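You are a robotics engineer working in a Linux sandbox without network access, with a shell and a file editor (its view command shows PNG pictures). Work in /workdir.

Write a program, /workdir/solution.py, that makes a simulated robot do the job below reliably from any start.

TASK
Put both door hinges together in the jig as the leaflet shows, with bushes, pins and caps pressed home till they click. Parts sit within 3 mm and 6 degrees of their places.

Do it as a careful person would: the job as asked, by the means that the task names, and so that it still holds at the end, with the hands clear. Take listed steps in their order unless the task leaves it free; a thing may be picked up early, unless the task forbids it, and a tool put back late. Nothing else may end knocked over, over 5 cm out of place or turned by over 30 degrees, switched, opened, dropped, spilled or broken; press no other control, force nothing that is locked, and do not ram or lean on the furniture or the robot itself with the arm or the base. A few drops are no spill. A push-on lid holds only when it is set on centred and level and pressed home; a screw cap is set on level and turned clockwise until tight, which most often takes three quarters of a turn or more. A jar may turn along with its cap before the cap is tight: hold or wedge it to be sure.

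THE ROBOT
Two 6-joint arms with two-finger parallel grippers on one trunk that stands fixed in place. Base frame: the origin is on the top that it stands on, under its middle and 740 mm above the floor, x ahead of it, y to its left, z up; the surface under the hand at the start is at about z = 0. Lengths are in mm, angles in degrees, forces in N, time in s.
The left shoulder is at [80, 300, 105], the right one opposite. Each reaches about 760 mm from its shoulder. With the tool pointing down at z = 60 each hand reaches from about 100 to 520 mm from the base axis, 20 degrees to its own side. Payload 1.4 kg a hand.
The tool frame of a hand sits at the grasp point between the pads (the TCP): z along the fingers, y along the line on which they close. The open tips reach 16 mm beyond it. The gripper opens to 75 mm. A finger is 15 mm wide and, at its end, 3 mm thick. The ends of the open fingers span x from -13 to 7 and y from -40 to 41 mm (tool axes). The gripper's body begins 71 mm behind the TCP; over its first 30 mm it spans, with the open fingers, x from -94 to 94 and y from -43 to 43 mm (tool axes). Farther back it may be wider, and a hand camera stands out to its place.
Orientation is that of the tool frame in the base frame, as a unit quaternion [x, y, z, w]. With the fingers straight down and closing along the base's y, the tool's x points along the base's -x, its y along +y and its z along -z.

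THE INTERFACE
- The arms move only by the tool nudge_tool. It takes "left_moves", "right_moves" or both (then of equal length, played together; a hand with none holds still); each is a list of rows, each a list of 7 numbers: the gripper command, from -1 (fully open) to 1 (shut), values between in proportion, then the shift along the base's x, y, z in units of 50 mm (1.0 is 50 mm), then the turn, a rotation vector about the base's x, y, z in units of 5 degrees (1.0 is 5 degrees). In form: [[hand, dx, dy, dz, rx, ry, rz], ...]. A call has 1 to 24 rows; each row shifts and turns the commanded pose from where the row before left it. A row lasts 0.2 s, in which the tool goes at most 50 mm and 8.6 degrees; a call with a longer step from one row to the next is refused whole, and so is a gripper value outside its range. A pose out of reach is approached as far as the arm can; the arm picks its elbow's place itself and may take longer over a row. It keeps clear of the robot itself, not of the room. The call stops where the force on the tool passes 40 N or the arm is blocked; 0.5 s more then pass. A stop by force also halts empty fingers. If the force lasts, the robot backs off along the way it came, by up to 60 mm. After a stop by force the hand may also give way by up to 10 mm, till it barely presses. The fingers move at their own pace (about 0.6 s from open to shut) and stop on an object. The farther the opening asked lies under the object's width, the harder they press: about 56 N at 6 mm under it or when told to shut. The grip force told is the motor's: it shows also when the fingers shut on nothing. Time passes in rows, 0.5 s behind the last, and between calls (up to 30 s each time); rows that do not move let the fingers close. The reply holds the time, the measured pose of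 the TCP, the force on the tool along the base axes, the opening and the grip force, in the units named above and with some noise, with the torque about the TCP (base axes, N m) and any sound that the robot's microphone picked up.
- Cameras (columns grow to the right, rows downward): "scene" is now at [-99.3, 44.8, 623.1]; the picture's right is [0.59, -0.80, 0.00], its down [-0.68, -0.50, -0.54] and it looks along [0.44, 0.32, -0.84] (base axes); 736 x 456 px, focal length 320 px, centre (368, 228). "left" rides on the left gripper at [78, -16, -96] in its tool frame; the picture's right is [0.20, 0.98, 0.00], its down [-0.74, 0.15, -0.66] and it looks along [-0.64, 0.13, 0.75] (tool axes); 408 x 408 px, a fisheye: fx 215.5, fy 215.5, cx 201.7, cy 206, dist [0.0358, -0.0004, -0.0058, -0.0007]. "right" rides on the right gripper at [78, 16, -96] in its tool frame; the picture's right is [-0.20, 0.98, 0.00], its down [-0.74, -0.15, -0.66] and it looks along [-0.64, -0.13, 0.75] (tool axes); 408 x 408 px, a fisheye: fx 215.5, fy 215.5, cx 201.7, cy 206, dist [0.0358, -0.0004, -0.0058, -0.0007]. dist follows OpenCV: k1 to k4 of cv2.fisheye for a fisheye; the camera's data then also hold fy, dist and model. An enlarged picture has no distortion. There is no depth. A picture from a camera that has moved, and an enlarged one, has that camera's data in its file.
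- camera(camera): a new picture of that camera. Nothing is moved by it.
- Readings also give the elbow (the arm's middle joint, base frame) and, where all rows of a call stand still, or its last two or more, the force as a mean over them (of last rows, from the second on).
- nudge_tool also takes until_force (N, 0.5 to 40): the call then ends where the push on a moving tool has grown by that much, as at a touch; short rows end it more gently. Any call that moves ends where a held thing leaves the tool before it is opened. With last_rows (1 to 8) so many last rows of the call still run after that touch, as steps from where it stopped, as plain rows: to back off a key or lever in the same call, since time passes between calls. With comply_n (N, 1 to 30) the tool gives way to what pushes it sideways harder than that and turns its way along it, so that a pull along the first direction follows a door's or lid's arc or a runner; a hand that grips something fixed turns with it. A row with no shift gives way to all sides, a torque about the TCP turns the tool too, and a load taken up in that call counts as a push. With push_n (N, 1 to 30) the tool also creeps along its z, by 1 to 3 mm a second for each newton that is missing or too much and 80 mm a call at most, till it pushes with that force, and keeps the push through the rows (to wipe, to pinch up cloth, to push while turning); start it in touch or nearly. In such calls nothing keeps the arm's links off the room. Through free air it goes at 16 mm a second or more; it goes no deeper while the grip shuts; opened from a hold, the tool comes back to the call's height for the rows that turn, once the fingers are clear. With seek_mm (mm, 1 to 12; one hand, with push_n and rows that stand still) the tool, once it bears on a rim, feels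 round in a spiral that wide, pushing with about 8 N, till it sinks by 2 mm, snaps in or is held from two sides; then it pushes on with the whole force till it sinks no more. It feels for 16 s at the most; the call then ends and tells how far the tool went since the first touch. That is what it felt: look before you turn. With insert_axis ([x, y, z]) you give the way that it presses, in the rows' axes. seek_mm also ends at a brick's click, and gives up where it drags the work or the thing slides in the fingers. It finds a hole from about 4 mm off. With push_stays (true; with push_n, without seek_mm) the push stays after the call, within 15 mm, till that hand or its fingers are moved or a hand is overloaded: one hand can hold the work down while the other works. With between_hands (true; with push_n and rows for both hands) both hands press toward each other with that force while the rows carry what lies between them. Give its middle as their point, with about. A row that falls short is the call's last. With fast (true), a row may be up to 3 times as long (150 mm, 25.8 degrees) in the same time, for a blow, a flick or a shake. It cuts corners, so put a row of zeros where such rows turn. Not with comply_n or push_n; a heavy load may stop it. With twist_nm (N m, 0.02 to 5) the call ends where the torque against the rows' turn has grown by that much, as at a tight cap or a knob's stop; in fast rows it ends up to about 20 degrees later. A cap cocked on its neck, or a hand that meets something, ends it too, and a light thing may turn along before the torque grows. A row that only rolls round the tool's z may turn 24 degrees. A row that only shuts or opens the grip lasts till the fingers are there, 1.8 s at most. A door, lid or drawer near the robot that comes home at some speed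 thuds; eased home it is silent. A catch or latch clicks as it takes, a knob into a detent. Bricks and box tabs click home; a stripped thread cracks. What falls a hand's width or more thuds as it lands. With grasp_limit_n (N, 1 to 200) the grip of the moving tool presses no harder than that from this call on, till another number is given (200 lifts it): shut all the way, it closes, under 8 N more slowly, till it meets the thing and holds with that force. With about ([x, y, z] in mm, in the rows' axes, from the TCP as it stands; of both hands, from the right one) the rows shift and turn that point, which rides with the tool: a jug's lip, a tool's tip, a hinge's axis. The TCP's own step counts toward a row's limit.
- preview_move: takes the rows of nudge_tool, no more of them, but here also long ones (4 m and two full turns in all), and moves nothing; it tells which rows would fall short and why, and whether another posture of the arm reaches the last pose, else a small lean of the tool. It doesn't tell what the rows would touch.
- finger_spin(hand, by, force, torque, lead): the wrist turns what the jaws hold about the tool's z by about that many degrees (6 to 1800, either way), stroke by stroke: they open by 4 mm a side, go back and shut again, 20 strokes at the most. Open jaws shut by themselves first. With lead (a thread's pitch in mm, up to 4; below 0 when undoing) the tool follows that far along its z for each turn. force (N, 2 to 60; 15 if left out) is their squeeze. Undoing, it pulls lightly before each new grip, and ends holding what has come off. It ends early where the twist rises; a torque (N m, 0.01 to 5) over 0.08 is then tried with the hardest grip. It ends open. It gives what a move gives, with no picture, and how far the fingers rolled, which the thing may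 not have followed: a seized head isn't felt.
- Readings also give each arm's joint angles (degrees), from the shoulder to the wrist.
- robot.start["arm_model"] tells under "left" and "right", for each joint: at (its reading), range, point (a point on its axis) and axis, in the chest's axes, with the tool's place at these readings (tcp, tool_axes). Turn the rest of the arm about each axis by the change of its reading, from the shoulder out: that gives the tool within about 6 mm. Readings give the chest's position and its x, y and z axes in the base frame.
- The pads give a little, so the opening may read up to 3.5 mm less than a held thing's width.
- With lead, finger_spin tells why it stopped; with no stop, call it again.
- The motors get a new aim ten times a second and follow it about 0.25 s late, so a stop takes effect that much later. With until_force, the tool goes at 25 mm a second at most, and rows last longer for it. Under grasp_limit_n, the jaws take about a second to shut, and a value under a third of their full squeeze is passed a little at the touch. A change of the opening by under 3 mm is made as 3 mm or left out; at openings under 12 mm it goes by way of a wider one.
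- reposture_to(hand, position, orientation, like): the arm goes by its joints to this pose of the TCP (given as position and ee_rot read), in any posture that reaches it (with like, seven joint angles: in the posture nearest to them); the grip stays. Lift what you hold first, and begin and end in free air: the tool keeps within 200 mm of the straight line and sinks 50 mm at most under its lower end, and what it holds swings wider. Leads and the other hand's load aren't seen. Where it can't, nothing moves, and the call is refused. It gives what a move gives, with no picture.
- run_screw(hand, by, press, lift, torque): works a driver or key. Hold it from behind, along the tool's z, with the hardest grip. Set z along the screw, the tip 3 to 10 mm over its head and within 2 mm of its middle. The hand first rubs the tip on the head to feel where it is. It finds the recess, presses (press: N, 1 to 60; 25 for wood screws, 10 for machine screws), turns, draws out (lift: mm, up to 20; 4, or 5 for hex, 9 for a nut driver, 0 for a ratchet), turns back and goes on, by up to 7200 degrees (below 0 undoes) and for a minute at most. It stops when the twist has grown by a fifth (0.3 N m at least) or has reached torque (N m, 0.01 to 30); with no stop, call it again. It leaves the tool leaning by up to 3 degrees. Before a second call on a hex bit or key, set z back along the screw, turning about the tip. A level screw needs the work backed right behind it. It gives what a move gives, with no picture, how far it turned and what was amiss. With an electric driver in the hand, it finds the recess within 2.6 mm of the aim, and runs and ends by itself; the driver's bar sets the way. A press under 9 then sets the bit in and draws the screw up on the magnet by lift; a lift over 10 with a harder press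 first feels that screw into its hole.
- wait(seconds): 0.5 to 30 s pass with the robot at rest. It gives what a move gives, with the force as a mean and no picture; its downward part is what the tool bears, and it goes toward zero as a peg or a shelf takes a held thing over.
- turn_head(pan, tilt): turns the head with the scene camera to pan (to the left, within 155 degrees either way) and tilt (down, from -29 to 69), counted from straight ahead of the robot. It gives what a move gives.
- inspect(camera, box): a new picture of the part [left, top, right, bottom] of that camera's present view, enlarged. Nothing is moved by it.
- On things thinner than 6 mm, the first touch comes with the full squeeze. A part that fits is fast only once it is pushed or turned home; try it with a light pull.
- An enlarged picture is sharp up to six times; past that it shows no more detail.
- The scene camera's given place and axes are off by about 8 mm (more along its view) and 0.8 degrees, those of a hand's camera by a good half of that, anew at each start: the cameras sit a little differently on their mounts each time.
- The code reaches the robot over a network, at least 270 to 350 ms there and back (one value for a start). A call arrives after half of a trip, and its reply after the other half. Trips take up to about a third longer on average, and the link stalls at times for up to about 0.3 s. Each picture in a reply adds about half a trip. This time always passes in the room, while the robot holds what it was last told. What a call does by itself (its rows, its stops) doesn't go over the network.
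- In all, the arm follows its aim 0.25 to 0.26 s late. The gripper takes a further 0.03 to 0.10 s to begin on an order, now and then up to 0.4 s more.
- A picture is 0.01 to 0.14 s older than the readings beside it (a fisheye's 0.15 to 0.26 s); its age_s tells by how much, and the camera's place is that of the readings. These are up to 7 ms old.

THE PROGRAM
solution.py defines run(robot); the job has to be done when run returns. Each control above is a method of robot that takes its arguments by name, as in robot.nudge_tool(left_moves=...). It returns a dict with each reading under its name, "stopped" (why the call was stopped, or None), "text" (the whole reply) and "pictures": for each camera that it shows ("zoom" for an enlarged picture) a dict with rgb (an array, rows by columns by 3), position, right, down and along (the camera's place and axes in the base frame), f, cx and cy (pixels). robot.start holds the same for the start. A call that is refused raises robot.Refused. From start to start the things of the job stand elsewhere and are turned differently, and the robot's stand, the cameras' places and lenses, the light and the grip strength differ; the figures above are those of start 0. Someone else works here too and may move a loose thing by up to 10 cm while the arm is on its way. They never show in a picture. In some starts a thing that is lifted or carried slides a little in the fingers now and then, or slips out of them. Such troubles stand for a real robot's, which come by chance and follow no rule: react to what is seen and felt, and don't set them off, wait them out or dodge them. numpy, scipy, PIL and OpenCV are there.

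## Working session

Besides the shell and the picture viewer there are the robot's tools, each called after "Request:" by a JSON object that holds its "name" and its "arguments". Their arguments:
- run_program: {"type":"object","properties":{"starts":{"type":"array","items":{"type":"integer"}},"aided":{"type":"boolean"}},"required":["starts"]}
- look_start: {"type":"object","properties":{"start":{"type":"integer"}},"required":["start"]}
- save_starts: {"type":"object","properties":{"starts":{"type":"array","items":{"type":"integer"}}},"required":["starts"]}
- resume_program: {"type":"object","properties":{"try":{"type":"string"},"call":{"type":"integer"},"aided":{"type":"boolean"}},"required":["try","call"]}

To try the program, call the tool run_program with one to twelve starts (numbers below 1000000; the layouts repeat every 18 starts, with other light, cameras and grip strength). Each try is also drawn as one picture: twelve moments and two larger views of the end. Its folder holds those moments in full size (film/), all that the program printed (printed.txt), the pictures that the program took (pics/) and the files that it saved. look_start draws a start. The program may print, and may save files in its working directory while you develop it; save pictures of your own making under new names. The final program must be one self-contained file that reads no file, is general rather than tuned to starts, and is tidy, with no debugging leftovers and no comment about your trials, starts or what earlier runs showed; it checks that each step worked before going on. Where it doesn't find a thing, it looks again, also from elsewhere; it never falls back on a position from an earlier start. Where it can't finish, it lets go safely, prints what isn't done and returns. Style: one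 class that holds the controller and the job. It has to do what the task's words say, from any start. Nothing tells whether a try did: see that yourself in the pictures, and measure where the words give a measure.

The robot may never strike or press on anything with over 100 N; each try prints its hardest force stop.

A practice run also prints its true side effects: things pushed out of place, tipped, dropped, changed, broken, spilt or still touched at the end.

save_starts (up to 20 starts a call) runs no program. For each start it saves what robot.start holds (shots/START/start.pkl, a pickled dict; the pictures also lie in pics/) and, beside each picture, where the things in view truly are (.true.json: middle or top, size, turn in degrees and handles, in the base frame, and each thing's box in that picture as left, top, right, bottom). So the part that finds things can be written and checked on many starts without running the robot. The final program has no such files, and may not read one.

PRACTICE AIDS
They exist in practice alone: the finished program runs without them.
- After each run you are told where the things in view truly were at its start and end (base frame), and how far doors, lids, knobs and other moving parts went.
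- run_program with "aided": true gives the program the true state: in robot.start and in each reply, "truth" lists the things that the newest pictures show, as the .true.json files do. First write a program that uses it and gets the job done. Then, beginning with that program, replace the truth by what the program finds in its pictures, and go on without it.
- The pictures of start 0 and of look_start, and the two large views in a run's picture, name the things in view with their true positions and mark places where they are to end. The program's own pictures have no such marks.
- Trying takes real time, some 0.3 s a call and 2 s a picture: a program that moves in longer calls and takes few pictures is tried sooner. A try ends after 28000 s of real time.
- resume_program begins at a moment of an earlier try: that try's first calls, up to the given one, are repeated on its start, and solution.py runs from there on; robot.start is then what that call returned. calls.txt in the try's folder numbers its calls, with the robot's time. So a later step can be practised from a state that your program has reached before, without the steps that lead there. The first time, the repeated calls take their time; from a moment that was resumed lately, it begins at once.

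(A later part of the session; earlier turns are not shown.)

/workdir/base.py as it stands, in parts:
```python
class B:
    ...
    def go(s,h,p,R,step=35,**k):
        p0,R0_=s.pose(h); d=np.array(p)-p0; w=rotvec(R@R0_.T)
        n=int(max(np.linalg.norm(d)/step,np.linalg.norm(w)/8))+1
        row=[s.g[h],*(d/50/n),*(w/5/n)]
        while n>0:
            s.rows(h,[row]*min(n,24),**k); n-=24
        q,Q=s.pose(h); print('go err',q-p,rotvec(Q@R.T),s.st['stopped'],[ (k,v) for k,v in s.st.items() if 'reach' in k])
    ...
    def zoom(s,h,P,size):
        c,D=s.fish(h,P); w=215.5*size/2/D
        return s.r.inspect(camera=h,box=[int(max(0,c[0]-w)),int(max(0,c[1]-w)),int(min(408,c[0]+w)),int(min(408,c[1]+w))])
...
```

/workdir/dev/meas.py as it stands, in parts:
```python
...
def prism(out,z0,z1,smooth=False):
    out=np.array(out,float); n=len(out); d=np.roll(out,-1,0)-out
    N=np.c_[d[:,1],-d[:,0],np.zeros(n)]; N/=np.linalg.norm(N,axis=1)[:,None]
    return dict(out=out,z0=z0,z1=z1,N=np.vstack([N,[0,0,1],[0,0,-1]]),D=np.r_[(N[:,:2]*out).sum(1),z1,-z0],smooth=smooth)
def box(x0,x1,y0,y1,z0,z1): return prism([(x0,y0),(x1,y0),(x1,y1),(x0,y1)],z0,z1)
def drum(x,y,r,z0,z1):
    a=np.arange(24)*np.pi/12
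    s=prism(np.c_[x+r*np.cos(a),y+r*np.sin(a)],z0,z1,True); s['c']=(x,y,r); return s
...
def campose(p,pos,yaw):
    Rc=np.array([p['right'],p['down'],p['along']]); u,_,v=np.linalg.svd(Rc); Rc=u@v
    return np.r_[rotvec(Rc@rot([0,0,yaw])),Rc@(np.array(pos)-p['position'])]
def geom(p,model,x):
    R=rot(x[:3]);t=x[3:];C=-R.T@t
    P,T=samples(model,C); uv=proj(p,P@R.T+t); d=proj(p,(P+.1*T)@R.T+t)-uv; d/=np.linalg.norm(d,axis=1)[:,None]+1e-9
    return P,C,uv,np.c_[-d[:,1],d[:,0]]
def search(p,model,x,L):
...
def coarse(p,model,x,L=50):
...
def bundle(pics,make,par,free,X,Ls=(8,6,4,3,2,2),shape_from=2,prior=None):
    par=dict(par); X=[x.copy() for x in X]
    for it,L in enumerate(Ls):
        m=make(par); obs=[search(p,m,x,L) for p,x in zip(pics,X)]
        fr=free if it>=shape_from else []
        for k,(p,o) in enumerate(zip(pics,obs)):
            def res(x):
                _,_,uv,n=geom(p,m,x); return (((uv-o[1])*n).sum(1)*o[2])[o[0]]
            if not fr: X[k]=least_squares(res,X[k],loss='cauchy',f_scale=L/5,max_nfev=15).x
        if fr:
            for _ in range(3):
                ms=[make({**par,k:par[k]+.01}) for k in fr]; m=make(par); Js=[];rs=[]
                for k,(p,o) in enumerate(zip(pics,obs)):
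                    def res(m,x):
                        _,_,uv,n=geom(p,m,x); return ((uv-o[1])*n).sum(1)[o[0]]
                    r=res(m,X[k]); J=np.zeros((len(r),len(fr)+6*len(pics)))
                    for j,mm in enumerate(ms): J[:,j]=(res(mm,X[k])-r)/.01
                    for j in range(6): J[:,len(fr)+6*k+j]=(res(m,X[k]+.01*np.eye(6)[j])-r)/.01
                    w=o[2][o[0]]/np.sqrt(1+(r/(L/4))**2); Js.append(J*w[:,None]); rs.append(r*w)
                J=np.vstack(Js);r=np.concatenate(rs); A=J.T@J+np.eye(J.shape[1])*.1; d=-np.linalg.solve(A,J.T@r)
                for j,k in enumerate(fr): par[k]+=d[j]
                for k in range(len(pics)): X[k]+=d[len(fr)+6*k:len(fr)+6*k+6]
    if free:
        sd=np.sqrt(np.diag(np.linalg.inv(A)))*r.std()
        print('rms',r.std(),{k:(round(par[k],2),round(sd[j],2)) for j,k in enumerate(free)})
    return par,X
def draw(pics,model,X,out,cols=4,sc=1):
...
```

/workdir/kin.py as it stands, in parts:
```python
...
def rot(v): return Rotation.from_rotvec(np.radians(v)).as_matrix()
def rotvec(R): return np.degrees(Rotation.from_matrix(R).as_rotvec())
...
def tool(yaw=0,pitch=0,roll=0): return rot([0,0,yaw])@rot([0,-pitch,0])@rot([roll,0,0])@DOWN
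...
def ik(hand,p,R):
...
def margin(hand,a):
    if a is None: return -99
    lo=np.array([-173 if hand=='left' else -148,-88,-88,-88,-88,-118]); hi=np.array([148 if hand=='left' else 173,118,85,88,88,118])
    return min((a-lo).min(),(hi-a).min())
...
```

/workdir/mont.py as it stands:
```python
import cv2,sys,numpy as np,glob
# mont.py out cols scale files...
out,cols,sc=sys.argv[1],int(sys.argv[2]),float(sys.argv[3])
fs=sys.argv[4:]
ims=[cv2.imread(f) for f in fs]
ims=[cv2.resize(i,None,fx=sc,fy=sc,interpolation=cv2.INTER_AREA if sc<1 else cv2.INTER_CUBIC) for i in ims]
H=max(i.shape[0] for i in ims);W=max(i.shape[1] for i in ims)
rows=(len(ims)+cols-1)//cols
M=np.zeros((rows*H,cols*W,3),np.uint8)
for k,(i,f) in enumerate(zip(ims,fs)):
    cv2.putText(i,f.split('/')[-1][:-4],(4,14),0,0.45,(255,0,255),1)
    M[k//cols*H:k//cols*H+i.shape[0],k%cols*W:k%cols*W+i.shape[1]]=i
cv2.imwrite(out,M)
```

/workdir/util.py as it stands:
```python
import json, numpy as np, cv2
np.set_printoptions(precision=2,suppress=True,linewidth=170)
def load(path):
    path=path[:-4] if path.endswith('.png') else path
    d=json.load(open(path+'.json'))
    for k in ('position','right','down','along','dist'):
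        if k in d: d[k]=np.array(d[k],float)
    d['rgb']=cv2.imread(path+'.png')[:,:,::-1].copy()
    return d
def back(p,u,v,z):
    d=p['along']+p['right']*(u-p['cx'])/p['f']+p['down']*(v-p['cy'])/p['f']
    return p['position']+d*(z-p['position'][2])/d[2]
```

View /workdir/view/a.png

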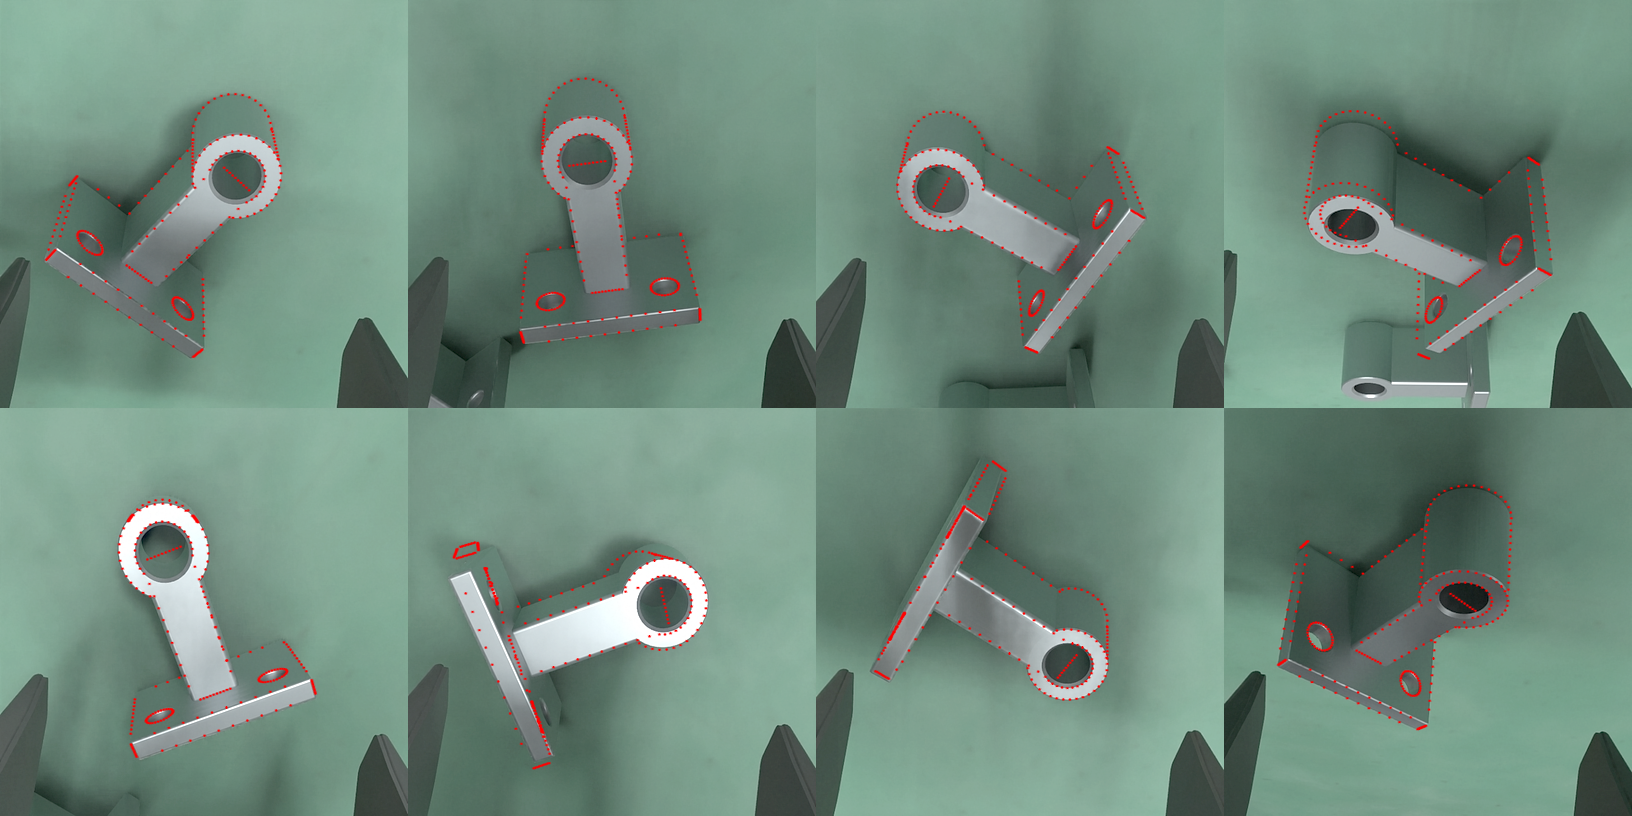

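```bash
cd /workdir; cat >> dev/meas.py <<'E'
def start(p,model,pos,yaw,err=(0,0,0),L=50,tries=12,seed=0):
    rng=np.random.default_rng(seed); best=None
    x0=campose(p,pos,yaw); Rc=np.array([p['right'],p['down'],p['along']])
    for k in range(tries):
        x=x0.copy(); x[:3]=rotvec(rot(Rc@(np.array(err)+(k>0)*rng.normal(0,2,3)))@rot(x0[:3])); x[3:]*=1+(k>0)*rng.normal(0,.025)
        x=coarse(p,model,x,L); _,(x,)=bundle([p],lambda q:model,{},[],[x],Ls=(6,4,3,2))
        o=search(p,model,x,2); _,_,uv,n=geom(p,model,x); r=((uv-o[1])*n).sum(1)
        sc=(np.exp(-.5*(r/.7)**2)*np.sqrt(o[2]))[o[0]].sum()
        if best is None or sc>best[0]: best=(sc,x)
    return best[1]
def report(pics,X,pos,yaw):
    for p,x in zip(pics,X):
        x0=campose(p,pos,yaw); Rc=np.array([p['right'],p['down'],p['along']])
        print(Rc.T@rotvec(rot(x[:3])@rot(x0[:3]).T),Rc.T@(x[3:]-x0[3:]))
E
sed -i "s/(round(par\[k\],2),round(sd\[j\],2))/'%.2f~%.2f'%(par[k],sd[j])/" dev/meas.py
cat > dev/m_body.py <<'E'
from meas import *
import glob
def make(q):
    return dict(solids=[drum(0,0,q['r'],0,q['h']),box(-q['nw'],q['nw'],10,q['y0']+1,0,q['nh']),box(-29,29,q['y0'],q['y1'],0,q['H'])],
      rings=[((0,0,q['h']),q['ri'],2)]+[((s*q['hx'],y,q['hz']),q['hr'],1) for s in (-1,1) for y in (q['y0'],q['y1'])],
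      lines=[((-q['nw'],q['y0'],q['nh']),(q['nw'],q['y0'],q['nh']))])
par=dict(r=12.8,h=30,nw=7,nh=30,y0=46,y1=52,H=44,ri=8.3,hx=19,hz=32,hr=4.5)
fs=sorted(glob.glob('runs/008_start1/pics/*zoom.png'))[:8]; pics=[load(f) for f in fs]
yaw=-125; pos=np.array([289,295,0])-rot([0,0,yaw])@[0,19.5,0]
X=[start(p,make(par),pos,yaw,(-1.5,4,3.8)) for p in pics]
par,X=bundle(pics,make,par,list(par),X,Ls=(4,3,3,2,2),shape_from=0)
draw(pics,make(par),X,'view/a.png'); report(pics,X,pos,yaw)
E
cat > dev/m_fork.py <<'E'
from meas import *
import glob
def lug(q,z0,z1):
    w,r,e=q['w'],q['cr'],q['e']; a=np.radians(np.linspace(0,90,7))
    out=[(-w,q['y0']),(w,q['y0'])]+[(w-r+r*np.cos(t),e-r+r*np.sin(t)) for t in a]+[(-w+r-r*np.sin(t),e-r+r*np.cos(t)) for t in a]
    s=prism(out,z0,z1); s['long']=(1,8,15); return s
def make(q):
    return dict(solids=[lug(q,0,q['t']),lug(q,q['z1'],q['z2']),box(-29,29,q['y1'],q['y0'],q['zp'],q['zq']),box(-q['w'],q['w'],q['y1'],q['y0'],0,q['zp']+1),drum(0,q['sy'],q['sr'],q['z2'],q['sz']-1)],
      rings=[((0,0,z),q['hr'],2) for z in (q['t'],q['z2'])]+[((0,q['sy'],q['sz']),q['sr2'],2)]+[((s*q['hx'],y,q['hz']),q['pr'],1) for s in (-1,1) for y in (q['y0'],q['y1'])])
par=dict(w=15,cr=8,e=14,y0=-45,y1=-50,t=4,z1=40,z2=44,zp=8,zq=44,sy=-25,sr=4,sz=65,hr=6,sr2=3.2,hx=21,hz=26,pr=4.3)
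fs=sorted(glob.glob('runs/007_start1/pics/*zoom.png'))[7:13]+[sorted(glob.glob('runs/008_start1/pics/*zoom.png'))[i] for i in (8,11)]; pics=[load(f) for f in fs]
yaw=-55; pos=np.array([152,156,0])-rot([0,0,yaw])@[0,-18,0]
X=[start(p,make(par),pos,yaw,(-1.5,4,3.8)) for p in pics]
par,X=bundle(pics,make,par,list(par),X,Ls=(6,5,4,3,3,2,2),shape_from=0)
draw(pics,make(par),X,'view/b.png'); report(pics,X,pos,yaw)
E
python3 dev/m_body.py & python3 dev/m_fork.py > /tmp/o; wait; cat /tmp/o
```

```text
rms 0.23644903602869877 {'r': '12.83~0.01', 'h': '29.75~0.04', 'nw': '7.20~0.01', 'nh': '29.55~0.03', 'y0': '45.66~0.02', 'y1': '51.91~0.02', 'H': '44.04~0.04', 'ri': '8.25~0.01', 'hx': '19.27~0.01', 'hz': '31.41~0.03', 'hr': '4.60~0.01'}
[-2.17  4.03  4.12] [-5.27 -6.93 -1.55]
[-1.49  4.41  3.76] [-8.99 -4.46 -2.31]
[0.48 3.49 4.03] [-11.19   0.16  -4.18]
[-1.34  4.76  4.05] [-9.12 -7.17  0.83]
[-0.7   3.33  4.11] [-11.57  -0.41  -1.98]
[-1.57  4.59  4.4 ] [-3.65 -7.37  2.62]
[-0.83  5.21  3.84] [-1.74 -1.55 -5.6 ]
[-3.23  3.66  2.87] [-2.71 -7.19 -6.91]
rms 0.2593533603438899 {'w': '15.00~0.01', 'cr': '7.85~0.03', 'e': '13.53~0.02', 'y0': '-45.67~0.02', 'y1': '-50.73~0.02', 't': '4.55~0.03', 'z1': '39.26~0.04', 'z2': '43.71~0.03', 'zp': '8.35~0.04', 'zq': '43.80~0.04', 'sy': '-24.51~0.02', 'sr': '3.99~0.01', 'sz': '63.59~0.04', 'hr': '5.84~0.01', 'sr2': '3.68~0.02', 'hx': '21.07~0.01', 'hz': '26.36~0.04', 'pr': '4.33~0.01'}
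[0.54 3.27 4.15] [-4.18  8.32 -1.58]
[0.95 3.99 4.06] [-6.85 11.3  -1.43]
[-1.94  5.92  3.37] [-9.6  12.62 -8.1 ]
[2.19 3.53 4.26] [-4.88 21.54 -4.25]
[-4.61  5.2   5.37] [-12.85   9.31 -21.79]
[-1.43  1.2   4.7 ] [-1.87  2.15  2.47]
[0.24 4.42 3.18] [-5.57  7.24 -6.01]
[1.06 0.98 3.85] [ 7.13 18.45 -0.28]
```

View /workdir/view/b.png

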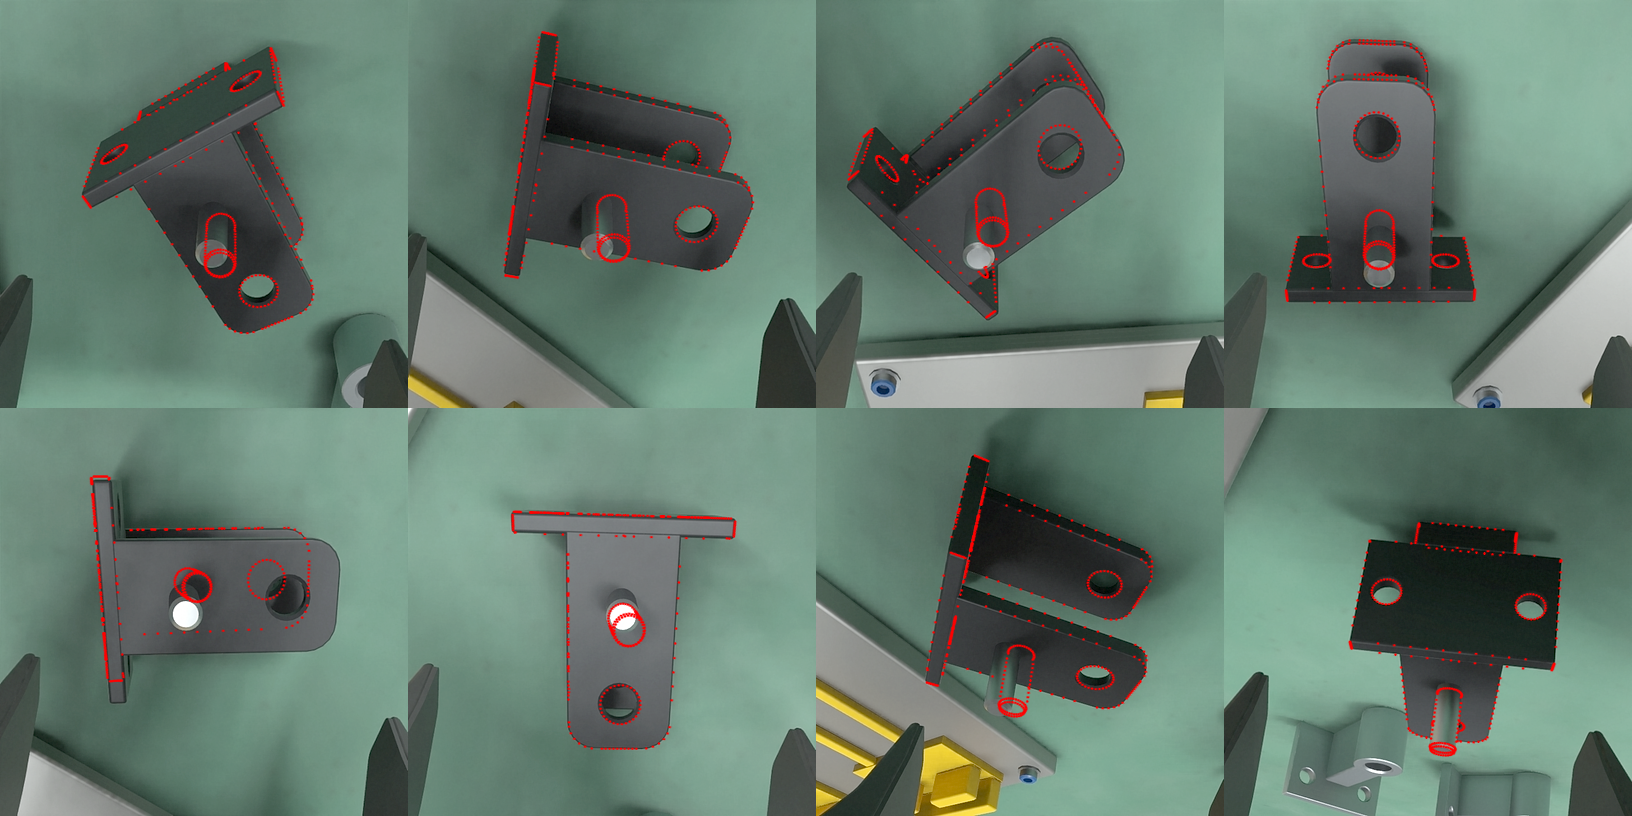

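```bash
cd /workdir; sed -i "s/par=dict(w=15.*/par=dict(w=15,cr=8,e=13.5,y0=-45.3,y1=-50.5,t=4,z1=39,z2=43,zp=8,zq=44,sy=-27,sr=4,sz=65,hr=6,sr2=3.2,hx=21,hz=26,pr=4.3)/" dev/m_fork.py
cat > dev/m_jig.py <<'E'
from meas import *
import glob
def make(q):
    S=[box(-125,125,-90,q['py'],0,10)]
    for c in (-60,60):
        S+=[box(c-q['W'],c+q['W'],q['p0'],q['p1'],10,q['pz']),box(c-q['W'],c+q['W'],q['b0'],q['b1'],q['pz']-1,q['bz'])]
        for s in (-1,1):
            S+=[box(*sorted([c+s*q['g'],c+s*q['W']]),q['f0'],q['f1'],q['pz']-1,q['fz']),box(*sorted([c+s*q['r0'],c+s*q['r1']]),q['ry'],q['p0']+1,10,q['rz'])]
    return dict(solids=S)
par=dict(py=90,W=38,p0=30,p1=77,pz=15,b0=69,b1=77,bz=35,g=8.5,f0=53,f1=60,fz=35,r0=15.8,r1=23,ry=-55,rz=15)
fs=sorted(glob.glob('runs/007_start1/pics/*zoom.png'))[24:32]+sorted(glob.glob('runs/005_start1/pics/*zoom.png'))[:3]; pics=[load(f) for f in fs]
yaw=-90; pos=np.array([169.7,-39.5,0])
X=[start(p,make(par),pos,yaw,(0,0,0),L=70,tries=20) for p in pics]
par,X=bundle(pics,make,par,list(par),X,Ls=(6,5,4,3,3,2,2),shape_from=0)
draw(pics[:8],make(par),X,'view/a.png'); report(pics,X,pos,yaw)
import pickle; pickle.dump((par,X),open('dev/jig.pkl','wb'))
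E
python3 dev/m_jig.py & python3 dev/m_fork.py > /tmp/o; wait; cat /tmp/o
```

```text
rms 0.3058638357191995 {'py': '86.87~0.05', 'W': '37.66~0.01', 'p0': '26.89~0.04', 'p1': '74.44~0.05', 'pz': '11.28~0.04', 'b0': '65.94~0.04', 'b1': '73.80~0.04', 'bz': '32.97~0.04', 'g': '9.03~0.01', 'f0': '49.50~0.04', 'f1': '57.50~0.04', 'fz': '32.93~0.04', 'r0': '15.89~0.01', 'r1': '22.63~0.01', 'ry': '-56.63~0.04', 'rz': '14.50~0.03'}
[0.48 1.7  1.67] [ 9.97 -4.96  8.  ]
[0.86 1.71 1.96] [ 9.8  -4.35  8.1 ]
[0.85 1.04 1.85] [ 10.67 -14.31   8.85]
[0.59 1.35 1.52] [ 10.61 -14.21   9.49]
[1.16 1.79 2.19] [3.75 0.98 6.97]
[1.45 1.72 1.98] [3.77 0.86 7.47]
[0.74 2.11 1.92] [-2.88 -0.6   8.86]
[1.29 1.64 1.77] [-3.13  0.32  7.47]
[0.88 0.04 0.2 ] [ 1.24 -0.1   3.03]
[ 0.43  0.76 -0.07] [0.38 0.06 4.51]
[0.99 0.24 0.24] [ 1.11 -0.2   3.27]
rms 0.26070715482312384 {'w': '14.95~0.01', 'cr': '7.98~0.03', 'e': '13.92~0.01', 'y0': '-45.20~0.02', 'y1': '-50.17~0.02', 't': '4.76~0.03', 'z1': '39.07~0.04', 'z2': '43.95~0.03', 'zp': '8.44~0.03', 'zq': '43.59~0.04', 'sy': '-28.21~0.01', 'sr': '4.04~0.00', 'sz': '65.09~0.04', 'hr': '6.15~0.01', 'sr2': '3.55~0.01', 'hx': '21.07~0.01', 'hz': '26.23~0.03', 'pr': '4.33~0.01'}
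[0.78 3.48 4.25] [-4.8   8.1  -1.39]
[0.88 3.8  4.05] [-7.28 11.04 -1.2 ]
[1.59 3.49 3.94] [-7.62 15.79 -1.38]
[2.43 2.9  4.27] [-4.72 21.48 -3.25]
[-4.13  5.62  5.28] [-9.81  8.75 -1.18]
[2.21 3.95 4.69] [-4.2   4.13  3.25]
[0.39 4.56 3.21] [-6.06  7.09 -5.92]
[0.89 1.23 3.95] [ 6.43 18.02 -0.31]
```

View /workdir/view/b.png

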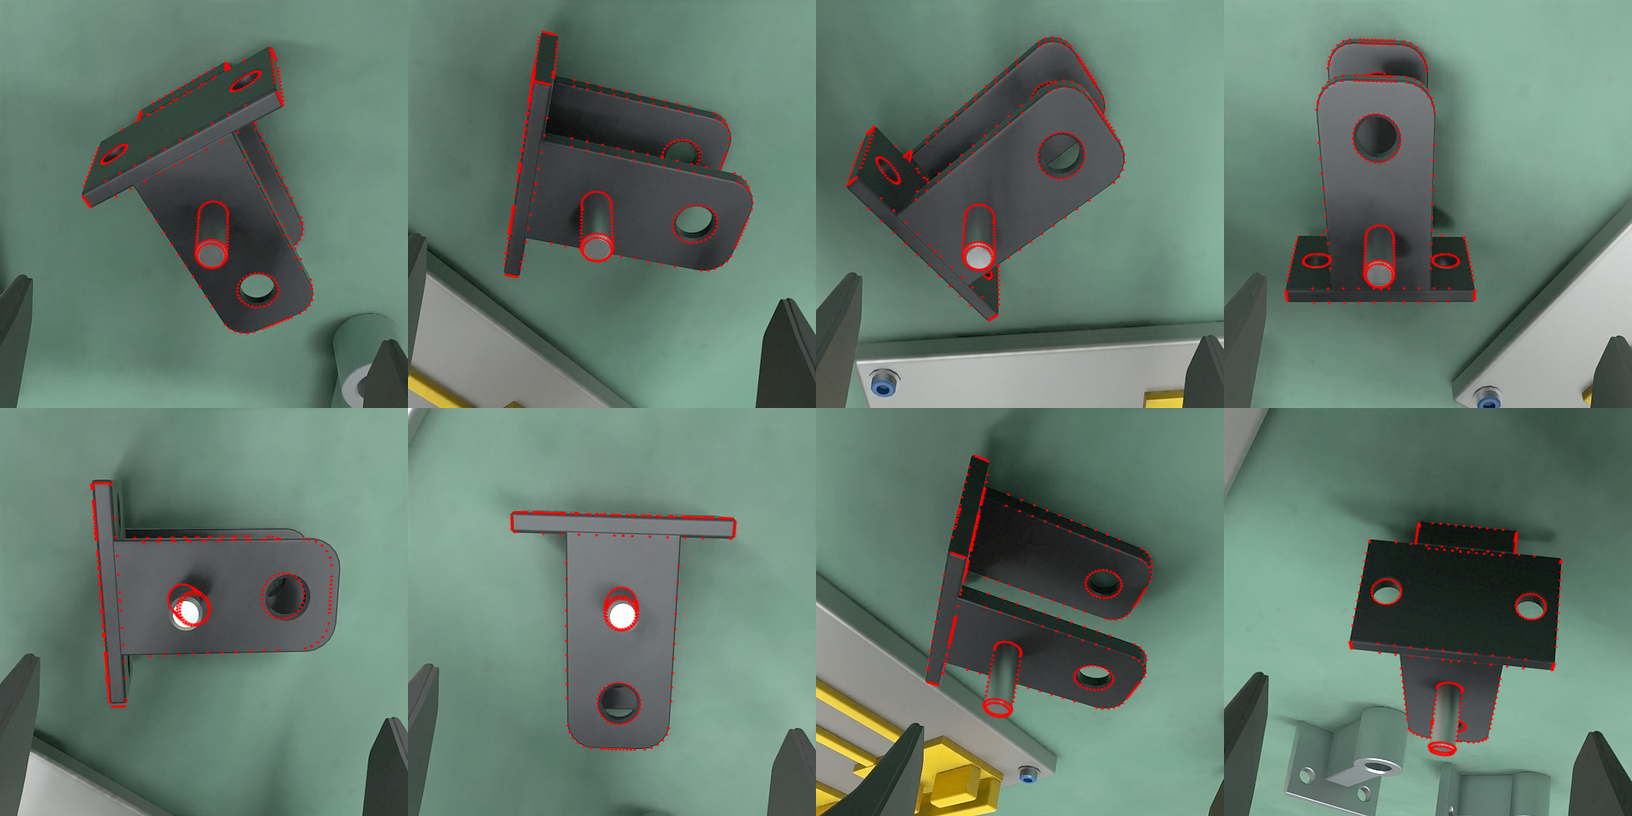

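View /workdir/view/a.png

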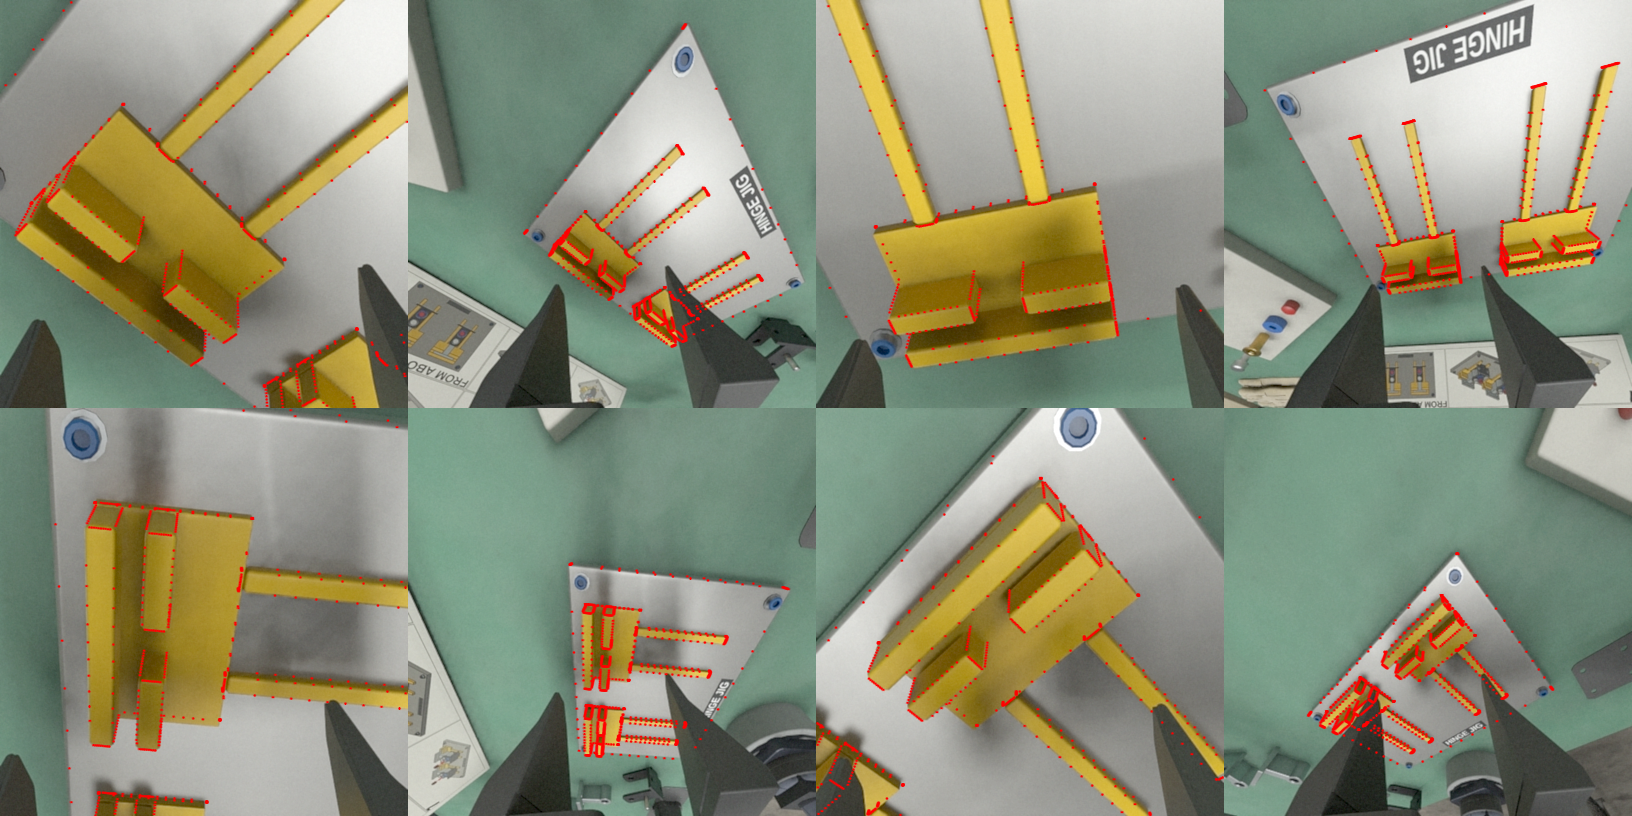

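```bash
cd /workdir; ls runs/008_start1/film; python3 -c "
import cv2;print(cv2.imread('runs/008_start1/film.png').shape)"
```

```text
00_0s.png
01_11s.png
02_23s.png
03_34s.png
04_45s.png
05_59s.png
06_62s.png
07_67s.png
08_73s.png
09_79s.png
10_85s.png
11_87s.png
(1000, 1280, 3)
```

View /workdir/runs/008_start1/film.png

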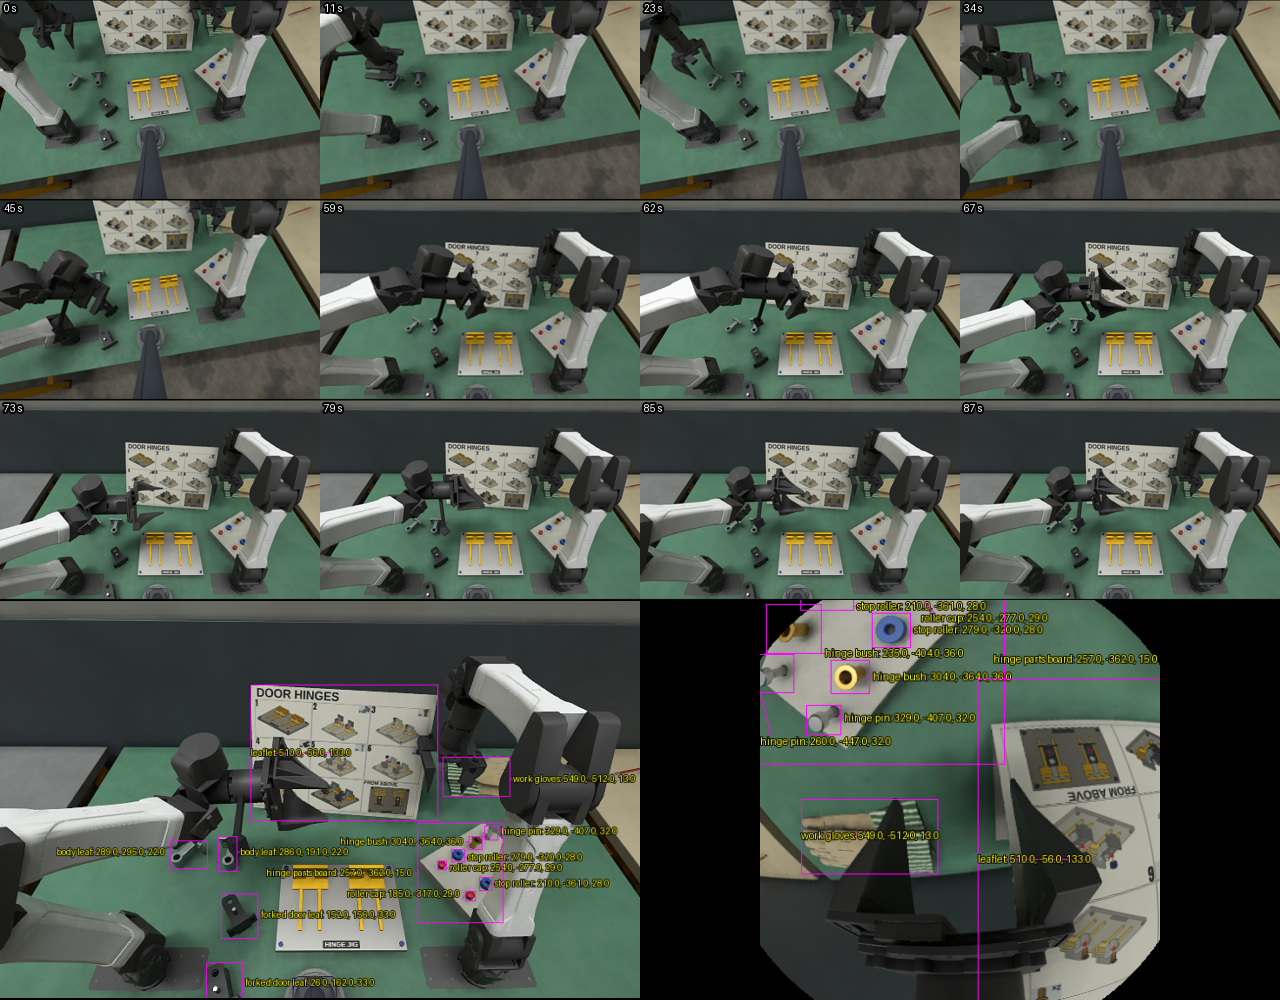

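```bash
cd /workdir; cat kin.py base.py > solution.py; cat >> solution.py <<'E'
np.set_printoptions(precision=2,suppress=True,linewidth=170)
def run(robot):
    b=B(robot); h='right'
    def view(h,T,yaw,pitch,size,back=25,up=70):
        R=tool(yaw,pitch); p=np.array(T)+R@[-back,0,-up]
        print(T,yaw,pitch,p,margin(h,ik(h,p,R)))
        b.go(h,p,R); robot.wait(seconds=0.5); b.zoom(h,T,size)
    b.go(h,[300,-250,130],tool(30))
    for yaw,pitch in ((30,30),(60,30),(90,30),(120,15),(150,5),(0,10),(-40,5)):
        view(h,[215,-100,25],yaw,pitch,105,-10,60)
    for yaw,pitch in ((30,30),(90,30),(140,5)):
        view(h,[150,-100,12],yaw,pitch,90,-10,70)
    b.go(h,[300,-250,130],tool(30))
    for yaw,pitch in ((30,25),(-50,10),(80,10)):
      for T,size in (([304,-364,38],60),([329,-407,40],70),([279,-320,28],50),([254,-277,28],45)):
        view(h,T,yaw,pitch,size,-5,60)
      view(h,[257,-362,22],yaw,pitch/2,260,-10,120)
    h='left'
    b.go(h,[300,250,200],tool(-30,40))
    b.go(h,[280,50,250],tool(-110,50)); robot.wait(seconds=0.5); robot.camera(camera=h)
    b.go(h,[250,100,200],tool(-140,20)); robot.wait(seconds=0.5); robot.camera(camera=h)
    for pan,tilt in ((0,69),(60,69),(-60,69),(120,69),(-120,69),(155,60)):
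        robot.turn_head(pan=pan,tilt=tilt); p=robot.camera(camera='scene')['pictures']['scene']; print(pan,tilt,p['position'])
E
```

```text
(no output)
```

Request:
{"name": "run_program", "arguments": {"starts": [1]}}

```text
start 1: the program crashed; ended at 47 s after 35 calls; force stops 0; side effects: none; picture: runs/009_start1/film.png
truly, at the start (base frame, mm): body leaf middle [286.0, 191.0, 22.0], turned -93.0 degrees; forked door leaf middle [26.0, 162.0, 33.0], turned -68.0 degrees; stop roller middle [210.0, -361.0, 28.0], turned 120.0 degrees; body leaf middle [289.0, 295.0, 22.0], turned -125.0 degrees; forked door leaf middle [152.0, 156.0, 33.0], turned -55.0 degrees; stop roller middle [279.0, -320.0, 28.0], turned 120.0 degrees; hinge bush middle [235.0, -404.0, 36.0], turned 120.0 degrees; hinge pin middle [260.0, -447.0, 32.0], turned 120.0 degrees; roller cap middle [185.0, -317.0, 29.0], turned 120.0 degrees; hinge bush middle [304.0, -364.0, 36.0], turned 120.0 degrees; hinge pin middle [329.0, -407.0, 32.0], turned 120.0 degrees; roller cap middle [254.0, -277.0, 29.0], turned 120.0 degrees; hinge parts board middle [257.0, -362.0, 15.0], turned -60.0 degrees; leaflet middle [510.0, -56.0, 133.0], turned -95.0 degrees; work gloves middle [549.0, -512.0, 13.0], turned -98.0 degrees
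truly, at the end (base frame, mm): body leaf middle [286.0, 191.0, 22.0], turned -93.0 degrees; forked door leaf middle [26.0, 162.0, 33.0], turned -68.0 degrees; body leaf middle [289.0, 295.0, 22.0], turned -125.0 degrees; forked door leaf middle [152.0, 156.0, 33.0], turned -55.0 degrees; stop roller middle [279.0, -320.0, 28.0], turned 120.0 degrees; hinge pin middle [329.0, -407.0, 32.0], turned 120.0 degrees; roller cap middle [254.0, -277.0, 29.0], turned 120.0 degrees; hinge parts board middle [257.0, -362.0, 15.0], turned -60.0 degrees; leaflet middle [510.0, -56.0, 133.0], turned -95.0 degrees
83.9 ] 20.72914976864807
go err [ 0.74  0.7  -0.  ] [-0.01  0.11 -0.04] None []
[215, -100, 25] 0 10 [ 194.73 -100.     82.35] 26.956718908884028
go err [1.37 4.4  0.75] [0.36 0.82 1.18] None []
[215, -100, 25] -40 5 [203.36 -90.24  83.9 ] 21.22563707620671
go err [-0.66 -2.96 -0.1 ] [-0.51 -0.67  0.3 ] None []
[150, -100, 12] 30 30 [ 112.19 -121.83   67.62] 33.79260211807214
go err [-0.69  1.53  2.08] [-0.07  1.31 -1.51] None []
[150, -100, 12] 90 30 [ 150.   -143.66   67.62] 30.889415271456784
go err [-21.5   12.16   1.98] [ -0.33  -0.19 -35.25] None [('right hand out of reach, approached as far as the arm can', "row 4 (row 4: the arm would meet the robot's body; short by 3.0 mm and 5.0 degrees)")]
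[150, -100, 12] 140 5 [ 162.3  -110.33   80.86] 22.58982667975546
go err [-33.7  -21.27 -11.36] [ 26.92   3.08 -83.92] None [('right hand out of reach, approached as far as the arm can', "row 1 (row 1: the arm would meet the robot's body; short by 3.0 mm and 7.0 degrees)")]
go err [-171.4  118.3  -60.7] [ 19.88 -22.35  24.11] None [('right hand out of reach, approached as far as the arm can', "row 1 (row 1: the arm would meet the robot's body; short by 32.0 mm and 5.0 degrees)")]
[304, -364, 38] 30 25 [ 278.12 -378.94   90.27] 32.3958230111859
go err [-149.52  247.14  -20.97] [ 2.93 -3.72 24.58] None [('right hand out of reach, approached as far as the arm can', "row 1 (row 1: the arm would meet the robot's body; short by 33.0 mm and 3.0 degrees)")]
Traceback (most recent call last):
  File "solution.py", line 79, in run
    view(h,T,yaw,pitch,size,-5,60)
    ~~~~^^^^^^^^^^^^^^^^^^^^^^^^^^
  File "solution.py", line 70, in view
    b.go(h,p,R); robot.wait(seconds=0.5); b.zoom(h,T,size)
                                          ~~~~~~^^^^^^^^^^
  File "solution.py", line 58, in zoom
    return s.r.inspect(camera=h,box=[int(max(0,c[0]-w)),int(max(0,c[1]-w)),int(min(408,c[0]+w)),int(min(408,c[1]+w))])
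           ~~~~~~~~~~~^^^^^^^^^^^^^^^^^^^^^^^^^^^^^^^^^^^^^^^^^^^^^^^^^^^^^^^^^^^^^^^^^^^^^^^^^^^^^^^^^^^^^^^^^^^^^^^^
Refused: -66 is not a number from 0 to 408
```

```bash
cd /workdir; f=(runs/009_start1/pics/*zoom.png); echo ${#f[@]}; python3 mont.py view/a.png 4 1 ${f[@]:0:8}; python3 - <<'E'
s=open('solution.py').read()
a=s.index("    for yaw,pitch in ((30,30),(60,30)"); b=s.index("    for yaw,pitch in ((30,25)")
open('solution.py','w').write(s[:a]+s[b:].replace("(80,10)","(70,0)"))
E
```

```text
10
```

Request:
{"name": "run_program", "arguments": {"starts": [1]}}

```text
start 1: the program ran to its end; ended at 90 s after 65 calls; force stops 0; side effects: none; picture: runs/010_start1/film.png
truly, at the start (base frame, mm): body leaf middle [286.0, 191.0, 22.0], turned -93.0 degrees; forked door leaf middle [26.0, 162.0, 33.0], turned -68.0 degrees; stop roller middle [210.0, -361.0, 28.0], turned 120.0 degrees; body leaf middle [289.0, 295.0, 22.0], turned -125.0 degrees; forked door leaf middle [152.0, 156.0, 33.0], turned -55.0 degrees; stop roller middle [279.0, -320.0, 28.0], turned 120.0 degrees; hinge bush middle [235.0, -404.0, 36.0], turned 120.0 degrees; hinge pin middle [260.0, -447.0, 32.0], turned 120.0 degrees; roller cap middle [185.0, -317.0, 29.0], turned 120.0 degrees; hinge bush middle [304.0, -364.0, 36.0], turned 120.0 degrees; hinge pin middle [329.0, -407.0, 32.0], turned 120.0 degrees; roller cap middle [254.0, -277.0, 29.0], turned 120.0 degrees; hinge parts board middle [257.0, -362.0, 15.0], turned -60.0 degrees; leaflet middle [510.0, -56.0, 133.0], turned -95.0 degrees; work gloves middle [549.0, -512.0, 13.0], turned -98.0 degrees
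truly, at the end (base frame, mm): forked door leaf middle [26.0, 162.0, 33.0], turned -68.0 degrees; stop roller middle [210.0, -361.0, 28.0], turned 120.0 degrees; forked door leaf middle [152.0, 156.0, 33.0], turned -55.0 degrees; stop roller middle [279.0, -320.0, 28.0], turned 120.0 degrees; hinge bush middle [235.0, -404.0, 36.0], turned 120.0 degrees; hinge pin middle [260.0, -447.0, 32.0], turned 120.0 degrees; roller cap middle [185.0, -317.0, 29.0], turned 120.0 degrees; hinge bush middle [304.0, -364.0, 36.0], turned 120.0 degrees; hinge pin middle [329.0, -407.0, 32.0], turned 120.0 degrees; roller cap middle [254.0, -277.0, 29.0], turned 120.0 degrees; hinge parts board middle [257.0, -362.0, 15.0], turned -60.0 degrees; leaflet middle [510.0, -56.0, 133.0], turned -95.0 degrees; work gloves middle [549.0, -512.0, 13.0], turned -98.0 degrees
[ 2.  -1.4 -1.4] [ 0.32  0.56 -0.45] None []
[304, -364, 38] 30 25 [ 278.12 -378.94   90.27] 32.3958230111859
go err [-3.02  0.84  4.73] [-0.79 -0.21 -0.02] None []
[329, -407, 40] 30 25 [ 303.12 -421.94   92.27] 31.611763871724385
go err [-3.62  3.54 -3.87] [-0.03  0.26 -0.2 ] None []
[279, -320, 28] 30 25 [ 253.12 -334.94   80.27] 34.07497676090606
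go err [ 4.88 -5.16  3.33] [ 0.7  -0.67  0.38] None []
[254, -277, 28] 30 25 [ 228.12 -291.94   80.27] 32.82064564817557
go err [ 4.58 -3.76 -0.37] [-0.04 -0.52  0.26] None [('right hand out of reach, approached as far as the arm can', "row 2 (row 2: the arm would meet the robot's body; short by 6.0 mm and 0.0 degrees)")]
[257, -362, 22] 30 12.5 [ 226.05 -379.87  136.99] 12.429909363078849
go err [-3.25  2.57 -6.19] [-0.03  0.26 -0.49] None []
[304, -364, 38] -50 10 [ 294.14 -352.25   96.22] 25.951344351137436
go err [-2.94 -0.65  2.38] [0.44 0.59 0.76] None []
[329, -407, 40] -50 10 [ 319.14 -395.25   98.22] 26.531021861769226
go err [ 0.86  2.15 -1.42] [-0.61  0.01 -0.44] None []
[279, -320, 28] -50 10 [ 269.14 -308.25   86.22] 25.92866567362139
go err [ 8.76 -3.55  4.08] [ 0.41 -0.69  0.08] None []
[254, -277, 28] -50 10 [ 244.14 -265.25   86.22] 22.7605889603266
go err [-2.64 -0.65  2.78] [ 0.2  -0.09 -0.08] None []
[257, -362, 22] -50 5.0 [ 243.87 -346.36  140.67] 10.918436629103368
go err [-3.27  0.16 -6.57] [-0.87  0.47 -0.04] None []
[304, -364, 38] 70 0 [ 302.29 -368.7    98.  ] 18.693134803891397
go err [ 0.61 -1.    3.9 ] [-0.35 -0.1  -1.03] None []
[329, -407, 40] 70 0 [ 327.29 -411.7   100.  ] 18.11572494451505
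go err [-2.79  0.8  -2.6 ] [0.01 0.99 0.88] None []
[279, -320, 28] 70 0 [ 277.29 -324.7    88.  ] 20.466442915622054
go err [ 5.41 -2.4   4.6 ] [0.   0.   0.62] None []
[254, -277, 28] 70 0 [ 252.29 -281.7    88.  ] 19.762085572444505
go err [ 1.41  1.7  -2.2 ] [ 0.29 -0.22 -0.2 ] None []
[257, -362, 22] 70 0.0 [ 253.58 -371.4   142.  ] 7.131545970904369
go err [-3.58  1.1  -4.5 ] [-0.07  0.09 -0.52] None []
go err [ 0.8  1.3 -1.3] [0.31 0.05 0.77] None []
go err [ 0.6 -0.1  0. ] [ 0.52 -0.39  0.09] None []
go err [ 24.1 -48.7  45.2] [-22.59  15.7   25.71] None [('left hand out of reach, approached as far as the arm can', 'row 1 (row 1: joint 4 at its end (1 is at the shoulder); short by 4.0 mm and 2.0 degrees)')]
0 69 [-100.2   -0.1  609.4]
60 69 [-130.    51.7  609.4]
-60 69 [-130.1  -51.8  609.4]
120 69 [-190.    51.7  609.5]
-120 69 [-189.8  -51.7  609.4]
155 60 [-225.    30.8  619.5]
```

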